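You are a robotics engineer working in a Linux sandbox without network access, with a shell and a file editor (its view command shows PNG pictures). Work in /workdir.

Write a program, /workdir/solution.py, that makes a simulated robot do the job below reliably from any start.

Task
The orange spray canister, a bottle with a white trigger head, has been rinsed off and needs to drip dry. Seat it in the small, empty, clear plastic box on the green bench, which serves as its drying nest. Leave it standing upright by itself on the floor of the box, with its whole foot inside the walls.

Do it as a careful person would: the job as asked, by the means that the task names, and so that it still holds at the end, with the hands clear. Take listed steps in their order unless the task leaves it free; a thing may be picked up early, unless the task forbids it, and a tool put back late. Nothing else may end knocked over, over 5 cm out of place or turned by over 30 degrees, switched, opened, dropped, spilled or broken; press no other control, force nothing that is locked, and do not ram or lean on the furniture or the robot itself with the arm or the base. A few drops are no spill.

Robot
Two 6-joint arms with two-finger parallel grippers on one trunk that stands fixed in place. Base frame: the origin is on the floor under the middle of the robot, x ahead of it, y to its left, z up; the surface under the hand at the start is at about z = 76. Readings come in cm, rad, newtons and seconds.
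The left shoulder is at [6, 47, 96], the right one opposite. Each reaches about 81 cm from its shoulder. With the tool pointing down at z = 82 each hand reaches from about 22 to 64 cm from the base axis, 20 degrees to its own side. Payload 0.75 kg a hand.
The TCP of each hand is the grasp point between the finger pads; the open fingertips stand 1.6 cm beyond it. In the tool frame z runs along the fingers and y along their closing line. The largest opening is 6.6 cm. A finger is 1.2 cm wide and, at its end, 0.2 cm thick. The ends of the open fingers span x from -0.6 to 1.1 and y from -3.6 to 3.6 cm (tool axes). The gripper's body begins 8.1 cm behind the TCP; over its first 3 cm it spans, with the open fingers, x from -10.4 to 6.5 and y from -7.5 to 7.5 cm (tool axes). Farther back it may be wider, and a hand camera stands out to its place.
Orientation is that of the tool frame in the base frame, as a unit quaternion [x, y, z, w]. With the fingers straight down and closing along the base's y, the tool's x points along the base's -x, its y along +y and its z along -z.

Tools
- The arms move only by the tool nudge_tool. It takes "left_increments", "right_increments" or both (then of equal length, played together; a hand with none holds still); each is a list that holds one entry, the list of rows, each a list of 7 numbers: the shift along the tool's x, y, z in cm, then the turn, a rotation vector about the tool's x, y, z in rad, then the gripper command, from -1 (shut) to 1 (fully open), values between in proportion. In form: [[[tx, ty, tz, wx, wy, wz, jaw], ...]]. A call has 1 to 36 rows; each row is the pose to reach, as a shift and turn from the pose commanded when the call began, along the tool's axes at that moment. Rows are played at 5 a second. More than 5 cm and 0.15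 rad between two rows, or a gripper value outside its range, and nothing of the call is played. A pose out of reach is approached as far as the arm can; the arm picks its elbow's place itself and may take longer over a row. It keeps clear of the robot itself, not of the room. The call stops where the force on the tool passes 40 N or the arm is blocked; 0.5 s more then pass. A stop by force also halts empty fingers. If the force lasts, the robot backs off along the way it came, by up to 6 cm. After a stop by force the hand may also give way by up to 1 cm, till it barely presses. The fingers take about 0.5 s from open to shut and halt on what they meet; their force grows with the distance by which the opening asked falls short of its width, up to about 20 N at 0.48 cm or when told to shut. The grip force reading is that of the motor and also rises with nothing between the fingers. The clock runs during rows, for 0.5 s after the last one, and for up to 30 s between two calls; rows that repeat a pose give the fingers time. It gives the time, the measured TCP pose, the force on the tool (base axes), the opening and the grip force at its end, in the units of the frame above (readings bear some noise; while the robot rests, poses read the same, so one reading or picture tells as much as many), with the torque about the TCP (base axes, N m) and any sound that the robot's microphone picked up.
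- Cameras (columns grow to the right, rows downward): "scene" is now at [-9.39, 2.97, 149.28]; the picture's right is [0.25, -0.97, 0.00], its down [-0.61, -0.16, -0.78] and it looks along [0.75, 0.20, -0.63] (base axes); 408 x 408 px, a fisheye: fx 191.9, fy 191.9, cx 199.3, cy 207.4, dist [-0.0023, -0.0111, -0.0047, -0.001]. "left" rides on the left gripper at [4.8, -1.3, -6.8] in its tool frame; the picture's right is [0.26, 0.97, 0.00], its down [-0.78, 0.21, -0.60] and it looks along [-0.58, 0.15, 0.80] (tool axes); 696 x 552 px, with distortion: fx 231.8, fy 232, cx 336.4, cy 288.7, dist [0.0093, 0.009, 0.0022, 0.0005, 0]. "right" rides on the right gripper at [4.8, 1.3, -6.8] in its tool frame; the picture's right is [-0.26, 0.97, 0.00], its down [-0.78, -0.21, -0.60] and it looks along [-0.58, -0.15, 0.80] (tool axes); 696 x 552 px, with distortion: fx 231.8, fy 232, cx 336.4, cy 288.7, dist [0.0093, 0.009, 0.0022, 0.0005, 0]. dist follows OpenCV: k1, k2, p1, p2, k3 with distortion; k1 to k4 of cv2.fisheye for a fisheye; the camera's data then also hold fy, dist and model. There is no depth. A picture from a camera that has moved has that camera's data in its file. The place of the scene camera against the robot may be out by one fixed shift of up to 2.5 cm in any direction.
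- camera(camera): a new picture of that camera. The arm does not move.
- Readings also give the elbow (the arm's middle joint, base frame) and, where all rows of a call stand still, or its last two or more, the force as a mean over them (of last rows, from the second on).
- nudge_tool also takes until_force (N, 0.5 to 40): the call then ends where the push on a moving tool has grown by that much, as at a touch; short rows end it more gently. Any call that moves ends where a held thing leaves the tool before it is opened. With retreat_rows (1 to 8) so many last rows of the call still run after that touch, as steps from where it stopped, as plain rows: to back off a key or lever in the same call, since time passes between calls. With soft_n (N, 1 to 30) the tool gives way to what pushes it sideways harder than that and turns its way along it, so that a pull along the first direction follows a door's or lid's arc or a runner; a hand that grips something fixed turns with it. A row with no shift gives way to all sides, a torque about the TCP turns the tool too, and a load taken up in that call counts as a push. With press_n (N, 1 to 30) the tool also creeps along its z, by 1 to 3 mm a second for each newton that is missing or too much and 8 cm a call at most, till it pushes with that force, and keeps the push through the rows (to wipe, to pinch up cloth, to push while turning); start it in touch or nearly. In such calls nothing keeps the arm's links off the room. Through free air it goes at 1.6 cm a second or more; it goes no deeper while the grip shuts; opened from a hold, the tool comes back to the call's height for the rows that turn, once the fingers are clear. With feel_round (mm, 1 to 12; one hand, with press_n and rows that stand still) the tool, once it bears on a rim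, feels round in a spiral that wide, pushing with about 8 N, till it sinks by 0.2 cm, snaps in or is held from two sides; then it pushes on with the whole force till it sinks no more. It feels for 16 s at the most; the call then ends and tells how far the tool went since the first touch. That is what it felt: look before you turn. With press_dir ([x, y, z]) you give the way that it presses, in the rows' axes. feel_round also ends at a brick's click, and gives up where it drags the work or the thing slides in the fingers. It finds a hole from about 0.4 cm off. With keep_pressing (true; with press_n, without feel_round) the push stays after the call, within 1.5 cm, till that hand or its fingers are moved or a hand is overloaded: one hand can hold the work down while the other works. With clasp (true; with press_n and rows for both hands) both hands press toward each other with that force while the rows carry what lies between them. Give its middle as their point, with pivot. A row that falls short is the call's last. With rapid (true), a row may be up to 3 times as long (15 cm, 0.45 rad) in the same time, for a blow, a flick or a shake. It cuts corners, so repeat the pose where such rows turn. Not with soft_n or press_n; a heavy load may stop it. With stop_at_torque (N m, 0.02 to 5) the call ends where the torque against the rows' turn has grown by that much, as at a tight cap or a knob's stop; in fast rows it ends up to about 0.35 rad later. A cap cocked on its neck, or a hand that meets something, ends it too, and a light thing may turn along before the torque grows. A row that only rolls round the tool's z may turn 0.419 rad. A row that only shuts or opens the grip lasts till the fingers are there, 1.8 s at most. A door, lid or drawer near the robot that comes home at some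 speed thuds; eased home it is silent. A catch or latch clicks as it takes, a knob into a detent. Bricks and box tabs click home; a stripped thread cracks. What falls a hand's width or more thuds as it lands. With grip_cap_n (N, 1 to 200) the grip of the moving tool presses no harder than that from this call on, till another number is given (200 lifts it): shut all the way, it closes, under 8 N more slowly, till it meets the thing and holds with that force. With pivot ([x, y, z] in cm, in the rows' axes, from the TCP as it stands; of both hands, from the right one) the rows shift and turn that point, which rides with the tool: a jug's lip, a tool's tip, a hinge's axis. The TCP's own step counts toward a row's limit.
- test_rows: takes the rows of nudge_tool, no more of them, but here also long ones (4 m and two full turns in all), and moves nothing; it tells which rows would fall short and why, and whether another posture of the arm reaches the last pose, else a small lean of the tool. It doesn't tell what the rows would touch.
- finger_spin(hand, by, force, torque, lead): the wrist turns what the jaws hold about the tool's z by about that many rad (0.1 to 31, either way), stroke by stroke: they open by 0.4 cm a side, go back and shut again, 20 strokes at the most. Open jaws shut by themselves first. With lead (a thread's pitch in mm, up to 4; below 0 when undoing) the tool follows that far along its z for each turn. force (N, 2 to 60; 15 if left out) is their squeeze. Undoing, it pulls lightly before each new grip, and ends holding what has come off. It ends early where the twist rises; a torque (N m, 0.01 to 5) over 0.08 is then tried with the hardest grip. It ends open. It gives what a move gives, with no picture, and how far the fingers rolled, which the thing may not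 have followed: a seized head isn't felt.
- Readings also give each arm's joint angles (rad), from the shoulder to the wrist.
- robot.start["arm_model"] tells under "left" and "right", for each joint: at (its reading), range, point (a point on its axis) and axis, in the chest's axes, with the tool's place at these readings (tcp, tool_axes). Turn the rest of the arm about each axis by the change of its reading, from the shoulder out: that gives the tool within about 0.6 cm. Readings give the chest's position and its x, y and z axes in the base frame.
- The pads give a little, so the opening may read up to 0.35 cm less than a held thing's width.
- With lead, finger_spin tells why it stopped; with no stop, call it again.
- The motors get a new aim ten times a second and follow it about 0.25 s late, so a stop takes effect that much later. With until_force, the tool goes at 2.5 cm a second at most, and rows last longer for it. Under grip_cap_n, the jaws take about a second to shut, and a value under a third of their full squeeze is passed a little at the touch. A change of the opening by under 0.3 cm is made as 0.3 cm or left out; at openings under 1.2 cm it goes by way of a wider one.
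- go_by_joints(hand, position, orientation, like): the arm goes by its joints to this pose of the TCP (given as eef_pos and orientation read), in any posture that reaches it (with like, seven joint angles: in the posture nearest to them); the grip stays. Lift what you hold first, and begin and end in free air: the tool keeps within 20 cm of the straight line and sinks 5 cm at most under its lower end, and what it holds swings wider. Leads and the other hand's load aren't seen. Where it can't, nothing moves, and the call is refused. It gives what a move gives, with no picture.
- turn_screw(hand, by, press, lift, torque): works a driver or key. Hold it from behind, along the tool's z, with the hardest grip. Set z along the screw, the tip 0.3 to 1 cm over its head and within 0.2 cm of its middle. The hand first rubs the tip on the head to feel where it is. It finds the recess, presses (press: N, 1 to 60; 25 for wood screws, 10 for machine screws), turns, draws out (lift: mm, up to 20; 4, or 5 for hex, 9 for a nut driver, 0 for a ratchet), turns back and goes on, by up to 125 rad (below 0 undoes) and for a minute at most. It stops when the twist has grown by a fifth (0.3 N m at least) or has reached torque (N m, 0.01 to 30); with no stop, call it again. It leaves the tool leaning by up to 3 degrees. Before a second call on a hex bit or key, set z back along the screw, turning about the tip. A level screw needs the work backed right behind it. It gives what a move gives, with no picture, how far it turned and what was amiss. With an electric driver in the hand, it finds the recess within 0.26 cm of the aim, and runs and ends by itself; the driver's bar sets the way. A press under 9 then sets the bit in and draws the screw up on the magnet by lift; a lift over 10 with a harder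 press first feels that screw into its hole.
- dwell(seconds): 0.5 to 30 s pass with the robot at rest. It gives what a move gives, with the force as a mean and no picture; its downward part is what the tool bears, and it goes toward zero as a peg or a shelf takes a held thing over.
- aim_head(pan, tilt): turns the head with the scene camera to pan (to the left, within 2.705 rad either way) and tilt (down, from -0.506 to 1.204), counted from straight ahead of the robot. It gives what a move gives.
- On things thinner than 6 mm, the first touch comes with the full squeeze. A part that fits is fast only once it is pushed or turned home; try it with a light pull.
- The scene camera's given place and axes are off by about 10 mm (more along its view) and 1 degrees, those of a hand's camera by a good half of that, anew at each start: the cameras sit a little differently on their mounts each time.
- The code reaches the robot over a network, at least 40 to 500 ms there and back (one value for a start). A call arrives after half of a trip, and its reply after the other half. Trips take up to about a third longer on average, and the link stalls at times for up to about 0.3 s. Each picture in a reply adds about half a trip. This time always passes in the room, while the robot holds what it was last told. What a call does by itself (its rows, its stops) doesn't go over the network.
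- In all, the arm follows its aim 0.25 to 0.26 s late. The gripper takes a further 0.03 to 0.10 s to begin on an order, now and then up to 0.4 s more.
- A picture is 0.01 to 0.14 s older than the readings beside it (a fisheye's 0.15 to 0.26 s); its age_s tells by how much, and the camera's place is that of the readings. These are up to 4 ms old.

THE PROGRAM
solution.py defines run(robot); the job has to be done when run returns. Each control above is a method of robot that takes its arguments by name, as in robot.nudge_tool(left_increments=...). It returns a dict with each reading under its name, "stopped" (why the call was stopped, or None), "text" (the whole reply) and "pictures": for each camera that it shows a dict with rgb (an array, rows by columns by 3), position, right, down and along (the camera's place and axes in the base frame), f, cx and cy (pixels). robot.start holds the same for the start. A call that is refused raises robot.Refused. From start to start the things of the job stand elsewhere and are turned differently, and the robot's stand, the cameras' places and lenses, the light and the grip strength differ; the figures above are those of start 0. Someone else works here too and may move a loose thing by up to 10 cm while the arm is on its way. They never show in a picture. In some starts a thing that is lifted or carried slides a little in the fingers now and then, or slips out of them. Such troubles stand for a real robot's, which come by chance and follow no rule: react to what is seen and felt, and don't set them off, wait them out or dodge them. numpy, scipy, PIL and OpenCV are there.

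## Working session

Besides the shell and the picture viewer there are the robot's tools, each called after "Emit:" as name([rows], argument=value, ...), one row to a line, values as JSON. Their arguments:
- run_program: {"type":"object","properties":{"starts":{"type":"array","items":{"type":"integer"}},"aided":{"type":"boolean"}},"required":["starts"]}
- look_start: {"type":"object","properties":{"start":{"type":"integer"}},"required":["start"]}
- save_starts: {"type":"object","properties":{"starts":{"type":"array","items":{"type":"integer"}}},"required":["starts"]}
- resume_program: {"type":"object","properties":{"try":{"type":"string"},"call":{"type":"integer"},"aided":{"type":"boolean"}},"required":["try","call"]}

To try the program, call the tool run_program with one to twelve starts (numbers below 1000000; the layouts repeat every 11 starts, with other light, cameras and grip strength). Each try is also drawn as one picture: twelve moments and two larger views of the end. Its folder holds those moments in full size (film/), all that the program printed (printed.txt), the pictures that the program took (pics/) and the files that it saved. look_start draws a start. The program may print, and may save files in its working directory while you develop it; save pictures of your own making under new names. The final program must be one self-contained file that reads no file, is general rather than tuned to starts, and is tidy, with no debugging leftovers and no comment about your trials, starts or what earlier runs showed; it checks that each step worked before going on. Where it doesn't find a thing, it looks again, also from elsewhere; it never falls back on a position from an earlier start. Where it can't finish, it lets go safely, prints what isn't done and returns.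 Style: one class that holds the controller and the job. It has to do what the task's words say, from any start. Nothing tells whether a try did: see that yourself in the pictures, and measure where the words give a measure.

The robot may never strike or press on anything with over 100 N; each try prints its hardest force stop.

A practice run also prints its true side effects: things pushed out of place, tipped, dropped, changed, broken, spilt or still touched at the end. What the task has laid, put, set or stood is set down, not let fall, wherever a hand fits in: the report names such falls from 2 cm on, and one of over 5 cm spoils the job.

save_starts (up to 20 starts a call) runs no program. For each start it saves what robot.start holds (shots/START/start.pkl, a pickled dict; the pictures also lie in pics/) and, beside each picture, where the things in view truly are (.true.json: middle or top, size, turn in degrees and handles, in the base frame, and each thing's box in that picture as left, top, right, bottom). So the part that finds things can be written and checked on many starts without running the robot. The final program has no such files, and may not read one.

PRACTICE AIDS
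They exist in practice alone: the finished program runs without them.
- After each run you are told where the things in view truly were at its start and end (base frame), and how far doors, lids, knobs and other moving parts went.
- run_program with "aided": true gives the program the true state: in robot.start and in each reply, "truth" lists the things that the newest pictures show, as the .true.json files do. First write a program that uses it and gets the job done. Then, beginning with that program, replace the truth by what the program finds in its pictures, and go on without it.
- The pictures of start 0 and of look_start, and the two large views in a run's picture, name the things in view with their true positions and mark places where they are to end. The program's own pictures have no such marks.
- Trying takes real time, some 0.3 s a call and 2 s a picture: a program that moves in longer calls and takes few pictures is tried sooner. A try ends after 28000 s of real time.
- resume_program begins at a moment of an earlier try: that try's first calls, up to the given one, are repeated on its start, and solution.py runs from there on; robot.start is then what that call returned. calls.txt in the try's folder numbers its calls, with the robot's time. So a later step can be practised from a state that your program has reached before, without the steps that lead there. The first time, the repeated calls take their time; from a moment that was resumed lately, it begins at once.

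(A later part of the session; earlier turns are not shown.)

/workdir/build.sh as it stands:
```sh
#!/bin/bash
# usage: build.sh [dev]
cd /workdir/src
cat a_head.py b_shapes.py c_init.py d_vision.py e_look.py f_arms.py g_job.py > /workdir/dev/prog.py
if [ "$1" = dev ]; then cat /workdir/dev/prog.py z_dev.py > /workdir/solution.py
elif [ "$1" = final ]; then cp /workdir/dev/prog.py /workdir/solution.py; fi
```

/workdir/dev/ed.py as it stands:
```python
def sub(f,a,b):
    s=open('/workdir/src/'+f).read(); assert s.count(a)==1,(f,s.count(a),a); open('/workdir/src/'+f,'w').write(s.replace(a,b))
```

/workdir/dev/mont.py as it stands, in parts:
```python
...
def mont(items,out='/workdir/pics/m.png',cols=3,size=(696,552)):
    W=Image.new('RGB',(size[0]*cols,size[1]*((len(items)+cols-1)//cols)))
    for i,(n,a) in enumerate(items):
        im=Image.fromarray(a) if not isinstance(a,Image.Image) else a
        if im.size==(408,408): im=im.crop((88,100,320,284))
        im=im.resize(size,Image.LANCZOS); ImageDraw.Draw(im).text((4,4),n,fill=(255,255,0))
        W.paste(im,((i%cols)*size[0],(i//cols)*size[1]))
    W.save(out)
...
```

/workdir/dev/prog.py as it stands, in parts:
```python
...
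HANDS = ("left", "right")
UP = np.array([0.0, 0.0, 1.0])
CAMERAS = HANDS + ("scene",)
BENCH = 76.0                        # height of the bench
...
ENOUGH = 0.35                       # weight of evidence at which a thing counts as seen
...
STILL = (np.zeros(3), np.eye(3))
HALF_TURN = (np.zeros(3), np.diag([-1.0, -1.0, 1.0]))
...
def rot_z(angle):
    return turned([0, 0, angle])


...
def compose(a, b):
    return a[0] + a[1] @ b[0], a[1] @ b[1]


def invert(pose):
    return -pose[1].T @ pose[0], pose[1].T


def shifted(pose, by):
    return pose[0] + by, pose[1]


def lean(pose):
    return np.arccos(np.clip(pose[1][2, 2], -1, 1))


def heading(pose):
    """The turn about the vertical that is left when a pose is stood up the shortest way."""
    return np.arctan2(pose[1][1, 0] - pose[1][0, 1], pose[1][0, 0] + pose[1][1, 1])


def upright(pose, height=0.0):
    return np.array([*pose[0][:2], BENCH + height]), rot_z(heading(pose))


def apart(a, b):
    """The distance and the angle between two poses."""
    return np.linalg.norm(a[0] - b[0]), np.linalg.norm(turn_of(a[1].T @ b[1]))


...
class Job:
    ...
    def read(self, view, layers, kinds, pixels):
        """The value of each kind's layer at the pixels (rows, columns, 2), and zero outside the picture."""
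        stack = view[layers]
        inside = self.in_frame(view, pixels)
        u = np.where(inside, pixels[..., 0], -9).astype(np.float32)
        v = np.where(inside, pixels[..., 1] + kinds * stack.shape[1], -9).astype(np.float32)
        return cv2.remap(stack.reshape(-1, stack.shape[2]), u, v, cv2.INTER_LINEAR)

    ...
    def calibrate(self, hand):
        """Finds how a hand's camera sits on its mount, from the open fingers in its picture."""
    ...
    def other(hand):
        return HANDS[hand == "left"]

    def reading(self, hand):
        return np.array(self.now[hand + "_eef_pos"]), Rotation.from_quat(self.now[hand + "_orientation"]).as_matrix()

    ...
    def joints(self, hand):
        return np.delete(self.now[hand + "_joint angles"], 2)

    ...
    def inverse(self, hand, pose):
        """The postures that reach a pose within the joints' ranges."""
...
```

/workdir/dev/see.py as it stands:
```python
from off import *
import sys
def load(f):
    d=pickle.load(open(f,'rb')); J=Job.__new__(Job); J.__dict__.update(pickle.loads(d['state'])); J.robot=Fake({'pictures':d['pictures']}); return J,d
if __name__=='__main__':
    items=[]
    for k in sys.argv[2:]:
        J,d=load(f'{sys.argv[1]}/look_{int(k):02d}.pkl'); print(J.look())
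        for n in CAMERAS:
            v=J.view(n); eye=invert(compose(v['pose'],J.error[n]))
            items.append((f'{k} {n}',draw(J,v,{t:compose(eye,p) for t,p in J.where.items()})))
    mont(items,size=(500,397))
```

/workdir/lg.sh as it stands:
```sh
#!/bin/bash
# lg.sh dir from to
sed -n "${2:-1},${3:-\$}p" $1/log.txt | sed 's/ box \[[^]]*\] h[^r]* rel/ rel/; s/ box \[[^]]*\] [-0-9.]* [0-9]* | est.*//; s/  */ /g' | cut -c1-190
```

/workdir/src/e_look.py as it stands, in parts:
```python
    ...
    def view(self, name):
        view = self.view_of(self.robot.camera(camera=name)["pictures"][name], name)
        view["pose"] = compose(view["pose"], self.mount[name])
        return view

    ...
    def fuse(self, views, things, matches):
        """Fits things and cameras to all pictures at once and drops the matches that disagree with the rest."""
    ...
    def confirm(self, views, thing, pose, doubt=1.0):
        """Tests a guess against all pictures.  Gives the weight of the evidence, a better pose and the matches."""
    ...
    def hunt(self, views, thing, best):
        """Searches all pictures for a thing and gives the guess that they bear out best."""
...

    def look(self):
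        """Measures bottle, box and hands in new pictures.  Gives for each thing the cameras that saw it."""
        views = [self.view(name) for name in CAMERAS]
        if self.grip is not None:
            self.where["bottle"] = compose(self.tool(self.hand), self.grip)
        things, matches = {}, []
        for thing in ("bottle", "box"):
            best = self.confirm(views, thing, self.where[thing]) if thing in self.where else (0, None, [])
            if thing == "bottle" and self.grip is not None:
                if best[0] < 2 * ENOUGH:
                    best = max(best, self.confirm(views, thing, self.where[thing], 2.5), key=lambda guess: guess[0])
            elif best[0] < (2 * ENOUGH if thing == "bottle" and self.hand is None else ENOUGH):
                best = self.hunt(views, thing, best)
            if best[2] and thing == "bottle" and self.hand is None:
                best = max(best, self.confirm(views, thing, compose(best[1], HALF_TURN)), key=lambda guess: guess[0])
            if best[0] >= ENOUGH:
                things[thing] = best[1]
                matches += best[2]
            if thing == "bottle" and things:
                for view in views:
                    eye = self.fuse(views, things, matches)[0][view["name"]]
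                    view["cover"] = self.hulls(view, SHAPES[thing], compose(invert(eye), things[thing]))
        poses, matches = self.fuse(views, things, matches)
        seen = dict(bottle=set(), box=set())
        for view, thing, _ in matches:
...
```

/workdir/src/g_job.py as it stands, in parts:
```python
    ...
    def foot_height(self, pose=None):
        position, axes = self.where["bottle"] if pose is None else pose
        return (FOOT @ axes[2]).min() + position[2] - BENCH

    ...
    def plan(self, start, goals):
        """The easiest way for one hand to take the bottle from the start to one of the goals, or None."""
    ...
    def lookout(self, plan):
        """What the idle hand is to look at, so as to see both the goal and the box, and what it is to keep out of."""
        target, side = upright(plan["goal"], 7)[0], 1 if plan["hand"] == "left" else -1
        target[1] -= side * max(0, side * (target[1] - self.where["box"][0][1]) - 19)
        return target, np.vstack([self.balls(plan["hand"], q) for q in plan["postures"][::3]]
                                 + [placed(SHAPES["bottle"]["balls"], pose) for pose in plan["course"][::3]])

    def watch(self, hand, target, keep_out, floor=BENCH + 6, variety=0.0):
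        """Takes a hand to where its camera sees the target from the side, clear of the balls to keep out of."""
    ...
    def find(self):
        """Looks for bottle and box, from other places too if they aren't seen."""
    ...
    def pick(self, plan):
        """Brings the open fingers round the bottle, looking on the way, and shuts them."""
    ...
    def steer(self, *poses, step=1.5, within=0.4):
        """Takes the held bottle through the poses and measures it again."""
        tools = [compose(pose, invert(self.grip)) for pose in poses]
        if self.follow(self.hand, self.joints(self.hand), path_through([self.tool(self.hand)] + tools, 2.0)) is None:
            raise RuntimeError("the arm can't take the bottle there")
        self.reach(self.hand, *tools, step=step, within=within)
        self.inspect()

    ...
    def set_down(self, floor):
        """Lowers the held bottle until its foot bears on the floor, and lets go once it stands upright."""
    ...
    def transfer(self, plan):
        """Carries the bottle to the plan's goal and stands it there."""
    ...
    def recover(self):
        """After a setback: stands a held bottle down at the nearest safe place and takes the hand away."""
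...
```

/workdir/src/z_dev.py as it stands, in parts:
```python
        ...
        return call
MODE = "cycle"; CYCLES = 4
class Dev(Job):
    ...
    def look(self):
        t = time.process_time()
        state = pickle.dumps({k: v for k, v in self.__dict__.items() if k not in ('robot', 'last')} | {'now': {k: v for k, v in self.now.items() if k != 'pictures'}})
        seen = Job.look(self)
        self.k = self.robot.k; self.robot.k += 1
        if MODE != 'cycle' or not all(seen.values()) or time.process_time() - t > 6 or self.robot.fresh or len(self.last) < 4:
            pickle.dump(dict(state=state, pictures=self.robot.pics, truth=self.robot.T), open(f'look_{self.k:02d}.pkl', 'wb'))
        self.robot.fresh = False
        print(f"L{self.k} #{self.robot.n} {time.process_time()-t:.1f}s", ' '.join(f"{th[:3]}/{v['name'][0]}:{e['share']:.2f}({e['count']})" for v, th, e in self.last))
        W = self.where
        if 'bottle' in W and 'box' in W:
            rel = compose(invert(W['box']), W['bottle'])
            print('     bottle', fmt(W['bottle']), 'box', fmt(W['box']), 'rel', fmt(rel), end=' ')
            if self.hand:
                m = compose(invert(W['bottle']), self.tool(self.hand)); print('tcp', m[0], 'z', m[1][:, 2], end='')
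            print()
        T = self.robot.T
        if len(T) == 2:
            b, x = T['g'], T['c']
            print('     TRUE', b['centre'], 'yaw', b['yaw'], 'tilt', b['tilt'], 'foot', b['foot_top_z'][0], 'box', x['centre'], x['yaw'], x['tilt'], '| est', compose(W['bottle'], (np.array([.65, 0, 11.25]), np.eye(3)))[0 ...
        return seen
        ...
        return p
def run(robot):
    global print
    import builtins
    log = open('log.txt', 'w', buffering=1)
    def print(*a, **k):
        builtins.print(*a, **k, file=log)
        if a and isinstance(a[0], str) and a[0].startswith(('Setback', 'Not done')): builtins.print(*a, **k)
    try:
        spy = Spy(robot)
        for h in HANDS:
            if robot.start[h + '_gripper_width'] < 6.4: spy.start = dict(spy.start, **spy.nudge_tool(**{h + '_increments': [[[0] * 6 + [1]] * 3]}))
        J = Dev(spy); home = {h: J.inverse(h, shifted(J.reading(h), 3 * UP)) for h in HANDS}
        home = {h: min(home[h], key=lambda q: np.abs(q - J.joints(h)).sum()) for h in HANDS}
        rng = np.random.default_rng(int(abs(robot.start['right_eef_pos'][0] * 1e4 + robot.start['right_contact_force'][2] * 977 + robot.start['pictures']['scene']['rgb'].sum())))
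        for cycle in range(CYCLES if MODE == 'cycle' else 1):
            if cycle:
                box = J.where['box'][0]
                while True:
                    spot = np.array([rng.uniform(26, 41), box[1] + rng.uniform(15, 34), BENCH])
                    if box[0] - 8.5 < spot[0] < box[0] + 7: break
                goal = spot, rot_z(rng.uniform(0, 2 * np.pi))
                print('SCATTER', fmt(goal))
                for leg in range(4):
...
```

```bash
cd /workdir/dev && python3 - <<'E'
from ed import sub
sub('e_look.py','''    def look(self):
''','''    def confirm_held(self, views):
        """Finds the held bottle where it was between the fingers, or else slid down along its axis."""
        tool, grip = self.tool(self.hand), self.grip
        best, best_grip = (0, None, []), grip
        for slid, doubt, margin in ((0, 1, 1), (0, 2.5, 1), (3.5, 1, 1.15), (7, 1, 1.15)):
            self.grip = compose(grip, shifted(STILL, -slid * UP))
            found = self.confirm(views, "bottle", compose(tool, self.grip), doubt)
            if found[0] > margin * best[0] and found[0] >= ENOUGH:
                best, best_grip = found, self.grip
            if best[0] > 2 * ENOUGH and any(view["name"] == self.hand for view, _, _ in best[2]):
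                break
        self.grip, self.where["bottle"] = best_grip, compose(tool, best_grip)
        return best

    def confirm_free(self, views, thing):
        """Finds a thing where it was, or else anywhere on the bench."""
        at_large = thing == "bottle" and self.hand is None
        best = self.confirm(views, thing, self.where[thing]) if thing in self.where else (0, None, [])
        if best[0] < (2 * ENOUGH if at_large else ENOUGH):
            best = self.hunt(views, thing, best)
        if best[2] and at_large:
            best = max(best, self.confirm(views, thing, compose(best[1], HALF_TURN)), key=lambda guess: guess[0])
        return best

    def look(self):
''')
sub('e_look.py','''        if self.grip is not None:
            self.where["bottle"] = compose(self.tool(self.hand), self.grip)
        things, matches = {}, []
        for thing in ("bottle", "box"):
            best = self.confirm(views, thing, self.where[thing]) if thing in self.where else (0, None, [])
            if thing == "bottle" and self.grip is not None:
                if best[0] < 2 * ENOUGH:
                    best = max(best, self.confirm(views, thing, self.where[thing], 2.5), key=lambda guess: guess[0])
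            elif best[0] < (2 * ENOUGH if thing == "bottle" and self.hand is None else ENOUGH):
                best = self.hunt(views, thing, best)
            if best[2] and thing == "bottle" and self.hand is None:
                best = max(best, self.confirm(views, thing, compose(best[1], HALF_TURN)), key=lambda guess: guess[0])
            if best[0] >= ENOUGH:
''','''        things, matches = {}, []
        for thing in ("bottle", "box"):
            held = thing == "bottle" and self.grip is not None
            best = self.confirm_held(views) if held else self.confirm_free(views, thing)
            if best[0] >= ENOUGH:
''')
E
cd .. && ./build.sh dev && cd dev && cat > one.py <<'E'
from see import *
for a in sys.argv[2:]:
    J,D=load(f'{sys.argv[1]}/look_{int(a):02d}.pkl'); last=[None]; fuse=J.fuse
    def spy(*a,**k):
        o=fuse(*a,**k); last[0]=o[1]; return o
    J.fuse=spy; t=time.process_time(); J.look(); b=D['truth']['g']
    print(a,f'{time.process_time()-t:.1f}s foot {J.foot_height()+76:.1f} true {b["foot_top_z"][0]} lean {np.degrees(lean(J.where["bottle"])):.0f}/{b["tilt"]}', invert(J.grip)[0] if J.grip is not None else '',' '.join(f"{th[:3]}/{v['name'][0]}:{q['share']:.2f}({q['count']})" for v,th,q in last[0]))
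E
python3 one.py ../runs/018_start75 25 37 38 39 40; python3 one.py ../runs/014_start75 7 8 9; python3 ../cy.py ../runs/018_start75 | cut -c1-200
```

```text
25 5.2s foot 81.3 true 81.3 lean 2/3 [-0.42  0.06 17.41] bot/l:0.52(104) bot/r:0.43(85) bot/s:0.45(66) box/r:0.58(22) box/s:0.62(51)
37 5.1s foot 84.6 true 76.5 lean 0/1 [ 0.01 -0.   14.84] 
38 5.6s foot 84.9 true 76.7 lean 1/1 [ 0.01 -0.   14.84] 
39 6.0s foot 77.8 true 76.9 lean 2/1 [-0.6   0.74 22.18] bot/r:0.69(33) bot/s:0.56(61)
40 5.6s foot 85.5 true 77.1 lean 2/2 [ 0.01 -0.   14.84] 
7 5.2s foot 78.9 true 78.8 lean 1/1 [-0.07  0.02 14.64] bot/l:0.56(141) bot/r:0.59(127) bot/s:0.29(20) box/r:0.83(112) box/s:0.68(74)
8 5.1s foot 80.2 true 80.1 lean 1/1 [-0.08  0.16 17.89] bot/r:0.57(115) bot/s:0.48(44) box/r:0.84(114) box/s:0.69(74)
9 4.9s foot 83.7 true 83.8 lean 1/1 [-0.04  0.33 18.18] bot/r:0.59(123) bot/s:0.48(46) box/r:0.83(112) box/s:0.67(72)
018_start75 
   (34,19,6) Pl0.5 Pl0.0 OK dx0.0 dy0.9 z87.6 tilt0 box0.0,0.0 198s z17.3 {Setback in scatter: the bottle has slid in the fingers} z18.1 {Setback in scatter: the held bottle or the box under it isn'} 
   (41,19,-1) Pl3.5 z16.3 OK dx0.1 dy0.8 z87.6 tilt0 box0.0,0.0 126s {Setback in scatter: the left hand has no free way to the bot} {Setback in scatter: the left hand has no free way to the bot} 
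   (30,21,-174) Pl1.6 OK dx0.3 dy-0.9 z87.6 tilt0 box0.0,0.0 107s {Setback in scatter: the left hand was stopped: stopped in ro} {Setback in scatter: the held bottle or the box under it isn'} z20.8 
   (30,10,85) Pl0.1 OK dx0.5 dy-0.5 z87.6 tilt0 box0.0,0.0 101s 
```

```bash
cd /workdir/dev && python3 see.py ../runs/018_start75 37 >/dev/null; cp ../pics/m.png ../pics/m1.png; python3 - <<'E'
from see import *
items=[]
J,d=load('../runs/018_start75/look_37.pkl')
for n in CAMERAS: items.append((f'37 {n}',d['pictures'][n]['rgb']))
J,d=load('../runs/014_start75/look_08.pkl')
for n in CAMERAS: items.append((f'014/8 {n}',d['pictures'][n]['rgb']))
mont(items,size=(460,365))
E
```

```text
(no output)
```

View /workdir/pics/m.png

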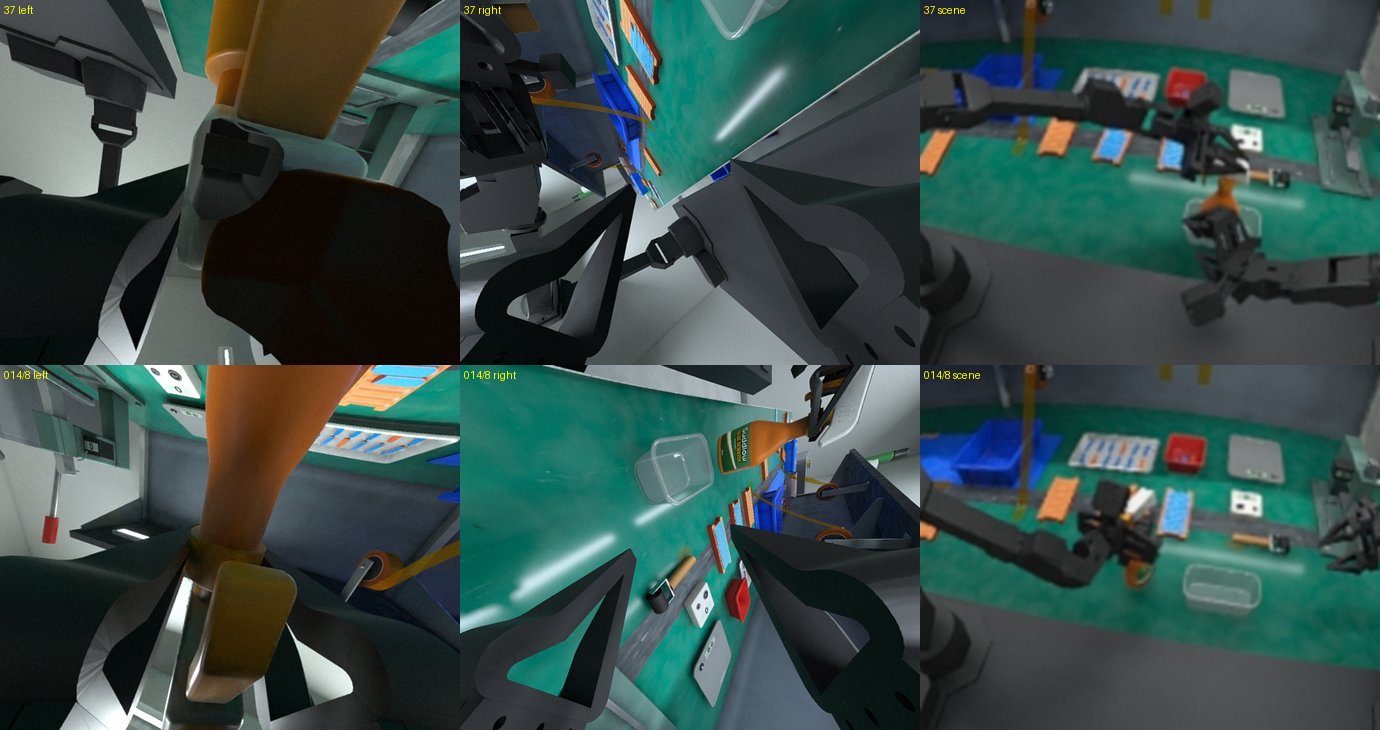

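```bash
cd /workdir && python3 - <<'E'
s=open('/workdir/src/z_dev.py').read()
s=s.replace("home = {h: J.inverse(h, shifted(J.reading(h), 3 * UP)) for h in HANDS}","home = {h: J.inverse(h, shifted(J.reading(h), 3 * UP)) or [J.joints(h)] for h in HANDS}")
s=s.replace('''        for cycle in range(CYCLES if''','''        if MODE == 'hold': return hold(J, spy)
        for cycle in range(CYCLES if''')
s=s.replace('''def run(robot):
    global print''','''def hold(J, spy):
    global GRASPS
    ALL = GRASPS
    J.now = spy.aim_head(pan=0.2, tilt=0.95)
    for h in HANDS: J.calibrate(h)
    J.find(); goal = np.array([34, J.where['box'][0][1] + 21, BENCH]), rot_z(-np.pi / 2)
    def go(p):
        try: J.transfer(p)
        except RuntimeError as e: print('Setback', e); J.recover()
        J.find()
    for az in [0, 25, 50, -25, -50] * 4:
        GRASPS = ALL
        for _ in range(4):
            d, a = apart(J.where['bottle'], goal)
            if d < 4 and a < .35: break
            p = J.plan(J.where['bottle'], [goal])
            if not p or p['cost'] > 3: p = min(filter(None, [J.plan(J.where['bottle'], [(goal[0], rot_z(y))]) for y in (0, np.pi)]), key=lambda p: p['cost'])
            go(p)
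        GRASPS = [g for g in ALL if g['risk'] < 4 and abs(np.degrees(heading((0, rot_z(np.arctan2(g['pose'][1][1, 2], g['pose'][1][0, 2]))))) - az) < 1]
        p = J.plan(J.where['bottle'], [upright(J.where['bottle'])])
        if not p: print('HOLD', az, 'no plan'); continue
        zs = []
        try:
            p['lookout'] = J.lookout(p); J.watch(J.other(p['hand']), *p['lookout']); J.pick(p)
            spot = upright(J.where['bottle']); t0 = J.now['t']
            for by in ((0, 0, 2.5), (0, -3, 3), (2, 2, 2), (-2, 0, 3), (0, 2, 2), (0, 0, 2.5)):
                J.steer(shifted(spot, np.array(by)), step=1.0, within=1.0)
                zs.append(f"{invert(J.grip)[0][2]:.1f}/{J.now[J.hand + '_gripper_width']:.1f}/{spy.T['g']['tilt']}")
            J.set_down(0)
        except RuntimeError as e:
            zs.append(str(e)[:40]); J.recover()
        print('HOLD', az, *zs); J.find()
        if lean(J.where['bottle']) > .3: return
def run(robot):
    global print''')
s=s.replace('MODE = "cycle"','MODE = "hold"').replace("if MODE != 'cycle' or","if MODE not in ('cycle', 'hold') or")
open('/workdir/src/z_dev.py','w').write(s)
E
./build.sh dev && python3 -c "import solution"
```

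```text
(no output)
```

Emit:
run_program(starts=[75,100,16], aided=true)

```text
start 75: the program ran to its end; ended at 1642 s after 1059 calls; force stops 0; side effects: none; picture: runs/019_start75/film.png
truly, at the start (base frame, cm): glue remover spray middle [34.0, 18.7, 87.2], turned 6.0 degrees; sample box top [33.0, -5.0, 76.4], turned -90.0 degrees; glue remover spray trigger middle [30.9, 18.4, 94.0], turned to -0.0 degrees (shut 0.0, open 20.0); plastic cover middle [49.9, 24.4, 77.6], turned -94.0 degrees; plastic cover middle [51.3, 24.2, 77.6], turned -94.0 degrees; plastic cover middle [52.8, 24.1, 77.6], turned -94.0 degrees; grooved jig number 5 middle [56.5, 40.0, 76.8], turned -87.0 degrees; plastic cover middle [54.3, 24.3, 77.6], turned -94.0 degrees; plastic cover middle [55.8, 24.1, 77.6], turned -94.0 degrees; plastic cover middle [57.2, 23.8, 77.6], turned -94.0 degrees; chipped cover middle [58.8, 24.4, 77.6], turned -94.0 degrees; grooved jig number 7 middle [56.5, 24.0, 76.8], turned -94.0 degrees; second running amber tape middle [69.3, 50.0, 96.3], its own corners [[47.5, 51.5, 76.0], [47.5, 48.5, 76.0], [73.0, 48.5, 104.8], [73.0, 51.5, 104.8]], 54% lying open; clear lidded box middle [33.0, -5.0, 79.0], turned -90.0 degrees; plastic cover middle [49.8, 8.0, 77.6], turned -90.0 degrees; plastic cover middle [51.3, 8.1, 77.6], turned -90.0 degrees
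truly, at the end (base frame, cm): glue remover spray middle [35.8, 16.3, 87.2], turned 93.0 degrees; sample box top [33.0, -5.0, 76.4], turned -90.0 degrees; glue remover spray trigger middle [36.0, 13.3, 94.0], turned to -0.0 degrees (shut 0.0, open 20.0); clear lidded box middle [33.0, -5.0, 79.0], turned -90.0 degrees; hand roller middle [51.0, -13.8, 77.2], turned -90.0 degrees; plastic cover middle [49.8, 8.0, 77.6], turned -90.0 degrees; roller wheel middle [51.0, -20.0, 77.5], turned to 0.4 degrees (shut 0.0, open 360.0); plastic cover middle [51.3, 8.1, 77.6], turned -90.0 degrees; plastic cover middle [49.9, 24.4, 77.6], turned -94.0 degrees; plastic cover middle [52.8, 8.0, 77.6], turned -90.0 degrees; plastic cover middle [51.3, 24.2, 77.6], turned -94.0 degrees; plastic cover middle [54.3, 8.0, 77.6], turned -90.0 degrees; plastic cover middle [52.8, 24.1, 77.6], turned -94.0 degrees; plus-one key middle [61.0, -8.3, 78.6], slid to -0.0 (shut 0.0, open 0.2); plastic cover middle [55.8, 7.8, 77.6], turned -90.0 degrees; clear key middle [61.0, -12.2, 78.6], slid to -0.0 (shut 0.0, open 0.2)
truly, parts that move: glue remover spray trigger turns from 0 (shut) to 20 (open) degrees: -0 at the start, -0 to -0 on the way, -0 at the end; roller wheel turns from 0 (shut) to 360 (open) degrees: 0.4 at the start, 0.4 to 0.4 on the way, 0.4 at the end; plus-one key slides from 0 (shut) to 2 (open) mm: -0 at the start, -0 to -0 on the way, -0 at the end; clear key slides from 0 (shut) to 2 (open) mm: -0 at the start, -0 to -0 on the way, -0 at the end; second tape reel turns from 0 (shut) to 360 (open) degrees: 0 at the start, 0 to 0 on the way, 0 at the end

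start 100: the program ran to its end; ended at 1104 s after 1004 calls; force stops 0; side effects: none; picture: runs/019_start100/film.png
truly, at the start (base frame, cm): glue remover spray middle [40.4, 6.4, 87.2], turned 144.0 degrees; sample box top [38.0, -10.0, 76.4], turned -90.0 degrees; clear lidded box middle [38.0, -10.0, 79.0], turned -90.0 degrees; hand roller middle [56.0, -18.7, 77.2], turned -90.0 degrees; roller wheel middle [56.0, -25.0, 77.5], turned to 0.4 degrees (shut 0.0, open 360.0); plastic cover middle [54.9, 19.4, 77.6], turned -94.0 degrees; plastic cover middle [56.3, 19.2, 77.6], turned -94.0 degrees; plastic cover middle [57.8, 19.1, 77.6], turned -94.0 degrees; plastic cover middle [54.8, 3.0, 77.6], turned -90.0 degrees; plastic cover middle [56.3, 3.1, 77.6], turned -90.0 degrees; plastic cover middle [59.3, 19.3, 77.6], turned -94.0 degrees; plastic cover middle [57.8, 3.1, 77.6], turned -90.0 degrees; plastic cover middle [60.8, 19.1, 77.6], turned -94.0 degrees; plastic cover middle [59.3, 3.1, 77.6], turned -90.0 degrees; plastic cover middle [62.2, 18.8, 77.6], turned -94.0 degrees; grooved jig number 7 middle [61.5, 19.0, 76.8], turned -94.0 degrees
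truly, at the end (base frame, cm): glue remover spray middle [37.3, 12.2, 87.2], turned 93.0 degrees; sample box top [38.0, -10.0, 76.4], turned -90.0 degrees; glue remover spray trigger middle [37.5, 9.1, 94.0], turned to -0.0 degrees (shut 0.0, open 20.0); clear lidded box middle [38.0, -10.0, 79.0], turned -90.0 degrees; hand roller middle [56.0, -18.7, 77.2], turned -90.0 degrees; plastic cover middle [54.9, 19.4, 77.6], turned -94.0 degrees; plastic cover middle [54.8, 3.0, 77.6], turned -90.0 degrees; plastic cover middle [56.3, 19.2, 77.6], turned -94.0 degrees; roller wheel middle [56.0, -25.0, 77.5], turned to 0.4 degrees (shut 0.0, open 360.0); plastic cover middle [56.3, 3.1, 77.6], turned -90.0 degrees; plastic cover middle [57.8, 19.1, 77.6], turned -94.0 degrees; plastic cover middle [57.8, 3.1, 77.6], turned -90.0 degrees; plastic cover middle [59.3, 19.3, 77.6], turned -94.0 degrees; plastic cover middle [59.3, 3.1, 77.6], turned -90.0 degrees; plastic cover middle [60.8, 19.1, 77.6], turned -94.0 degrees; plastic cover middle [60.8, 2.8, 77.6], turned -90.0 degrees
truly, parts that move: roller wheel turns from 0 (shut) to 360 (open) degrees: 0.4 at the start, 0.4 to 0.4 on the way, 0.4 at the end; plus-one key slides from 0 (shut) to 2 (open) mm: -0 at the start, -0 to -0 on the way, -0 at the end; clear key slides from 0 (shut) to 2 (open) mm: -0 at the start, -0 to -0 on the way, -0 at the end; glue remover spray trigger turns from 0 (shut) to 20 (open) degrees: -0 at the start, -0 to -0 on the way, -0 at the end

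start 16: the program ran to its end; ended at 172 s after 145 calls; force stops 0; side effects: none; picture: runs/019_start16/film.png
truly, at the start (base frame, cm): glue remover spray middle [26.8, 17.0, 87.2], turned 94.0 degrees; sample box top [33.0, 0.0, 76.4], turned -90.0 degrees; glue remover spray trigger middle [27.0, 14.0, 94.0], turned to -0.0 degrees (shut 0.0, open 20.0); clear lidded box middle [33.0, 0.0, 79.0], turned -90.0 degrees; plastic cover middle [49.9, 29.4, 77.6], turned -94.0 degrees; plastic cover middle [51.3, 29.2, 77.6], turned -94.0 degrees; plastic cover middle [52.8, 29.1, 77.6], turned -94.0 degrees; plastic cover middle [49.8, 13.0, 77.6], turned -90.0 degrees; plastic cover middle [54.3, 29.3, 77.6], turned -94.0 degrees; plastic cover middle [51.3, 13.1, 77.6], turned -90.0 degrees; plastic cover middle [55.8, 29.1, 77.6], turned -94.0 degrees; plastic cover middle [52.8, 13.0, 77.6], turned -90.0 degrees; hand roller middle [51.0, -8.8, 77.2], turned -90.0 degrees; plastic cover middle [57.2, 28.8, 77.6], turned -94.0 degrees; grooved jig number 7 middle [56.5, 29.0, 76.8], turned -94.0 degrees; plastic cover middle [54.3, 13.0, 77.6], turned -90.0 degrees
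truly, at the end (base frame, cm): glue remover spray middle [44.7, 12.2, 78.2], turned 21.0 degrees; sample box top [33.0, 0.0, 76.4], turned -90.0 degrees; clear lidded box middle [33.0, 0.0, 79.0], turned -90.0 degrees; glue remover spray trigger middle [44.2, 4.8, 77.6], turned to -0.0 degrees (shut 0.0, open 20.0); hand roller middle [51.0, -8.8, 77.2], turned -90.0 degrees; plastic cover middle [50.0, 13.0, 77.6], turned -90.0 degrees; roller wheel middle [51.0, -15.0, 77.5], turned to 0.4 degrees (shut 0.0, open 360.0); plastic cover middle [51.4, 13.1, 77.6], turned -90.0 degrees; plastic cover middle [52.9, 13.1, 77.6], turned -90.0 degrees; plastic cover middle [54.4, 13.1, 77.6], turned -90.0 degrees; plus-one key middle [61.0, -3.3, 78.6], slid to -0.0 (shut 0.0, open 0.2); plastic cover middle [55.9, 12.8, 77.6], turned -90.0 degrees; clear key middle [61.0, -7.2, 78.6], slid to -0.0 (shut 0.0, open 0.2); plastic cover middle [57.4, 12.9, 77.6], turned -90.0 degrees; grooved jig number 6 middle [56.7, 13.0, 76.8], turned -90.0 degrees; plastic cover middle [58.8, 12.9, 77.6], turned -90.0 degrees
truly, parts that move: glue remover spray trigger turns from 0 (shut) to 20 (open) degrees: -0 at the start, -0 to -0 on the way, -0 at the end; roller wheel turns from 0 (shut) to 360 (open) degrees: 0.4 at the start, 0.4 to 0.4 on the way, 0.4 at the end; plus-one key slides from 0 (shut) to 2 (open) mm: -0 at the start, -0 to -0 on the way, -0 at the end; clear key slides from 0 (shut) to 2 (open) mm: -0 at the start, -0 to -0 on the way, -0 at the end
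```

```bash
cd /workdir && for d in runs/019_*; do echo $d; grep "HOLD\|Setback\|Error" $d/log.txt | cut -c1-120; done
```

```text
runs/019_start100
HOLD 0 15.6/2.9/1 15.7/2.9/1 15.7/2.9/1 15.7/2.9/1 15.7/2.9/1 15.7/2.9/1
HOLD 25 14.7/3.0/2 14.7/3.0/1 14.7/3.0/1 14.7/3.0/1 14.7/3.0/1 14.8/3.0/1
HOLD 50 14.9/2.8/3 14.8/2.8/0 14.8/2.8/1 14.9/2.8/1 14.8/2.8/1 14.8/2.8/1
HOLD -25 14.9/2.6/1 14.8/2.6/1 14.9/2.6/1 14.9/2.6/1 15.0/2.5/0 14.9/2.5/1
HOLD -50 16.2/3.1/10 16.2/3.1/8 16.2/3.1/0 16.2/3.1/1 16.2/3.1/1 16.2/3.1/0
HOLD 0 15.7/2.9/3 15.8/2.9/2 15.8/2.9/2 15.8/2.9/1 15.8/2.9/1 15.8/2.9/2
HOLD 25 15.4/2.8/4 15.4/2.8/2 15.4/2.8/1 15.4/2.8/1 15.5/2.8/1 15.4/2.8/1
HOLD 50 16.9/3.2/14 18.1/3.4/20 17.9/3.3/2 17.9/3.3/1 17.9/3.3/0 17.9/3.3/1
HOLD -25 the left hand has no free way to the bot
HOLD -50 the left hand has no free way to the bot
HOLD 0 14.6/2.8/2 14.6/2.8/1 14.6/2.8/2 14.7/2.8/0 14.7/2.8/1 14.6/2.8/1
HOLD 25 16.0/2.7/6 15.8/2.7/2 15.9/2.7/1 15.8/2.7/2 16.0/2.7/1 15.8/2.7/1
HOLD 50 14.9/2.8/2 15.2/2.8/3 15.2/2.8/1 15.2/2.8/1 15.2/2.8/1 15.2/2.8/1
HOLD -25 15.0/2.6/0 15.1/2.6/1 15.1/2.6/1 15.1/2.6/1 15.1/2.6/1 15.1/2.6/0
HOLD -50 no plan
HOLD 0 14.7/2.7/1 14.8/2.7/1 14.8/2.7/2 14.7/2.7/1 14.8/2.7/1 14.7/2.7/1
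HOLD 25 14.7/2.7/3 14.7/2.7/1 14.8/2.7/1 14.8/2.7/1 14.8/2.7/0 14.8/2.7/1
HOLD 50 14.9/2.8/2 14.9/2.8/1 14.9/2.8/1 14.8/2.8/2 14.8/2.8/1 14.9/2.8/1
HOLD -25 14.7/2.8/1 14.7/2.8/1 14.7/2.8/0 14.7/2.8/1 14.7/2.8/1 14.8/2.8/1
HOLD -50 no plan
runs/019_start16
HOLD 0 14.7/2.9/1 14.8/2.8/2 14.8/2.8/1 14.7/2.8/1 14.8/2.8/2 14.8/2.8/1
HOLD 25 14.8/2.9/2 14.8/2.9/1 the left hand was stopped: stopped in ro
runs/019_start75
HOLD 0 15.9/2.9/1 20.7/2.2/0 20.6/2.2/18 19.9/2.2/3 19.9/2.2/1 19.9/2.2/1
HOLD 25 14.7/2.8/1 14.7/2.8/2 14.7/2.8/1 14.7/2.8/4 14.9/2.8/1 14.8/2.8/1
HOLD 50 14.7/2.8/3 14.8/2.8/1 14.8/2.6/6 15.0/2.6/1 15.0/2.6/1 14.9/2.6/0
HOLD -25 15.0/2.7/1 14.9/2.7/1 15.0/2.7/2 14.9/2.7/0 15.0/2.7/1 15.0/2.7/1
HOLD -50 no plan
HOLD 0 16.5/2.9/0 16.9/3.0/1 17.0/3.0/2 17.2/3.0/1 17.1/3.0/1 17.1/3.0/1
HOLD 25 14.8/2.8/2 14.8/2.8/1 14.8/2.8/1 14.8/2.8/1 14.8/2.8/1 14.7/2.8/1
HOLD 50 14.9/2.8/3 14.8/2.7/0 14.9/2.7/1 14.8/2.7/1 14.9/2.7/1 14.9/2.7/1
HOLD -25 15.3/3.0/5 16.0/3.0/6 16.1/3.0/1 16.3/3.0/1 16.3/3.0/1 16.2/3.0/1
HOLD -50 no plan
HOLD 0 14.7/2.8/1 17.8/3.0/0 18.2/2.9/2 18.3/2.9/2 18.4/2.9/1 18.4/2.9/1
HOLD 25 14.8/2.8/2 14.8/2.8/1 14.8/2.7/3 14.8/2.7/2 14.8/2.7/1 14.8/2.7/1
HOLD 50 15.6/2.8/6 15.8/2.8/4 15.7/2.8/1 15.7/2.8/1 15.8/2.8/1 15.6/2.8/1
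HOLD -25 15.0/2.7/0 15.0/2.7/1 15.1/2.7/2 15.0/2.7/1 15.1/2.6/1 15.0/2.6/1
HOLD -50 no plan
HOLD 0 14.6/2.8/1 14.6/2.8/0 14.7/2.8/1 14.6/2.8/0 14.6/2.8/1 14.6/2.8/0
HOLD 25 14.9/2.8/1 14.8/2.8/2 14.9/2.8/1 14.9/2.8/1 14.9/2.8/1 14.9/2.8/1
HOLD 50 14.8/2.8/2 14.9/2.7/1 14.9/2.7/1 14.8/2.8/1 14.9/2.7/1 14.9/2.7/1
HOLD -25 15.7/2.9/6 15.9/2.9/1 15.9/2.9/2 15.8/2.9/0 15.9/2.9/1 15.9/2.9/1
HOLD -50 no plan
```

```bash
cd /workdir && ./lg.sh runs/019_start16 | tail -24 | cut -c1-170; ls runs/019_start16/look* | tail -4; ls runs/019_start16/pics | tail -12 | tr '\n' ' '
```

```text
 bottle [35.5 21.15 75.87] h-87 l0.6 rel [20.88 -2.6 -0.29] h-177 l0.7 tcp [-3.49 -1.71 16.08] z [ 0.86 0.39 -0.33]
 TRUE [35.7, 20.1, 87.2] yaw 93.0 tilt 0 foot 76.0
 #125 l 3 t=149.0 [36.67 22.16 91.4 ] F[-10. 6. 4.] w=6.59 g=0.1 
L24 #128 1.8s bot/l:0.71(189) bot/r:0.69(141) bot/s:0.56(73) box/r:0.84(66) box/s:0.68(74)
 bottle [35.35 21.21 75.95] h-88 l0.6 rel [20.88 -2.55 -0.12] h-178 l0.4 tcp [-0.2 -0.22 14.88] z [ 0.86 0.39 -0.34]
 TRUE [35.7, 20.1, 87.2] yaw 93.0 tilt 0 foot 76.0
 #129 l 7 t=153.4 [36.73 21.96 91.35] F[-9. 1. 8.] w=2.86 g=20.5 
 #130 l 3 t=154.7 [36.37 22.19 92.13] F[ 0. 2. -19.] w=2.86 g=20.7 
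 #131 l 2 t=155.7 [36.62 21.92 93.61] F[ 0. 0. -18.] w=2.86 g=20.7 
L25 #134 1.9s bot/l:0.70(162) bot/r:0.67(149) bot/s:0.56(76) box/l:0.49(37) box/r:0.87(69) box/s:0.68(73)
 bottle [35.6 21.36 77.94] h-87 l0.9 rel [21.24 -2.74 1.88] h-177 l1.0 tcp [-0.1 -0.2 14.76] z [ 0.86 0.39 -0.33]
 TRUE [35.8, 20.1, 89.5] yaw 93.0 tilt 2 foot 78.1
 #135 l 4 t=159.4 [36.49 18.98 94.82] F[ -2. 3. -15.] w=2.86 g=21.6 
L26 #138 2.1s bot/l:0.69(164) bot/r:0.66(183) bot/s:0.52(72) box/l:0.72(46) box/r:0.87(69) box/s:0.65(71)
 bottle [35.5 18.21 79.22] h-87 l0.2 rel [18.01 -2.79 3.19] h-177 l0.8 tcp [-0.11 -0.2 14.75] z [ 0.86 0.39 -0.33]
 TRUE [35.7, 17.1, 90.7] yaw 93.0 tilt 1 foot 79.4
 #139 l 6 t=164.7 [38.71 23.66 95.42] F[-1. -0. 0.] w=0.0 g=16.2 stopped in row 6 (left hand): the held thing left the tool; the commanded pose is now the measured one 
 #140 l 1 t=165.5 [38.71 23.66 95.42] F[1. 1. 0.] w=0.0 g=16.7 
 #141 l 7 t=168.5 [38.74 23.66 95.37] F[ 3. 1. -3.] w=6.6 g=0.0 
 #142 l 11 t=171.3 [ 34.53 31.23 104.43] F[ 1. 1. -10.] w=6.6 g=0.0 
HOLD 25 14.8/2.9/2 14.8/2.9/1 the left hand was stopped: stopped in ro
L27 #145 14.6s bot/l:0.80(52) bot/r:0.68(115) bot/s:0.76(78) box/l:0.78(43) box/r:0.82(65) box/s:0.66(73)
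 bottle [41.25 23.28 79.27] h-157 l94.2 rel [23.28 -8.4 3.33] h113 l94.2 
 TRUE [44.7, 12.2, 78.2] yaw 21.0 tilt 95 foot 74.5
runs/019_start16/look_00.pkl
runs/019_start16/look_27.pkl
148_left.json 148_left.png 149_right.json 149_right.png 150_scene.json 150_scene.png 156_left.json 156_left.png 157_right.json 157_right.png 158_scene.json 158_scene.png 
```

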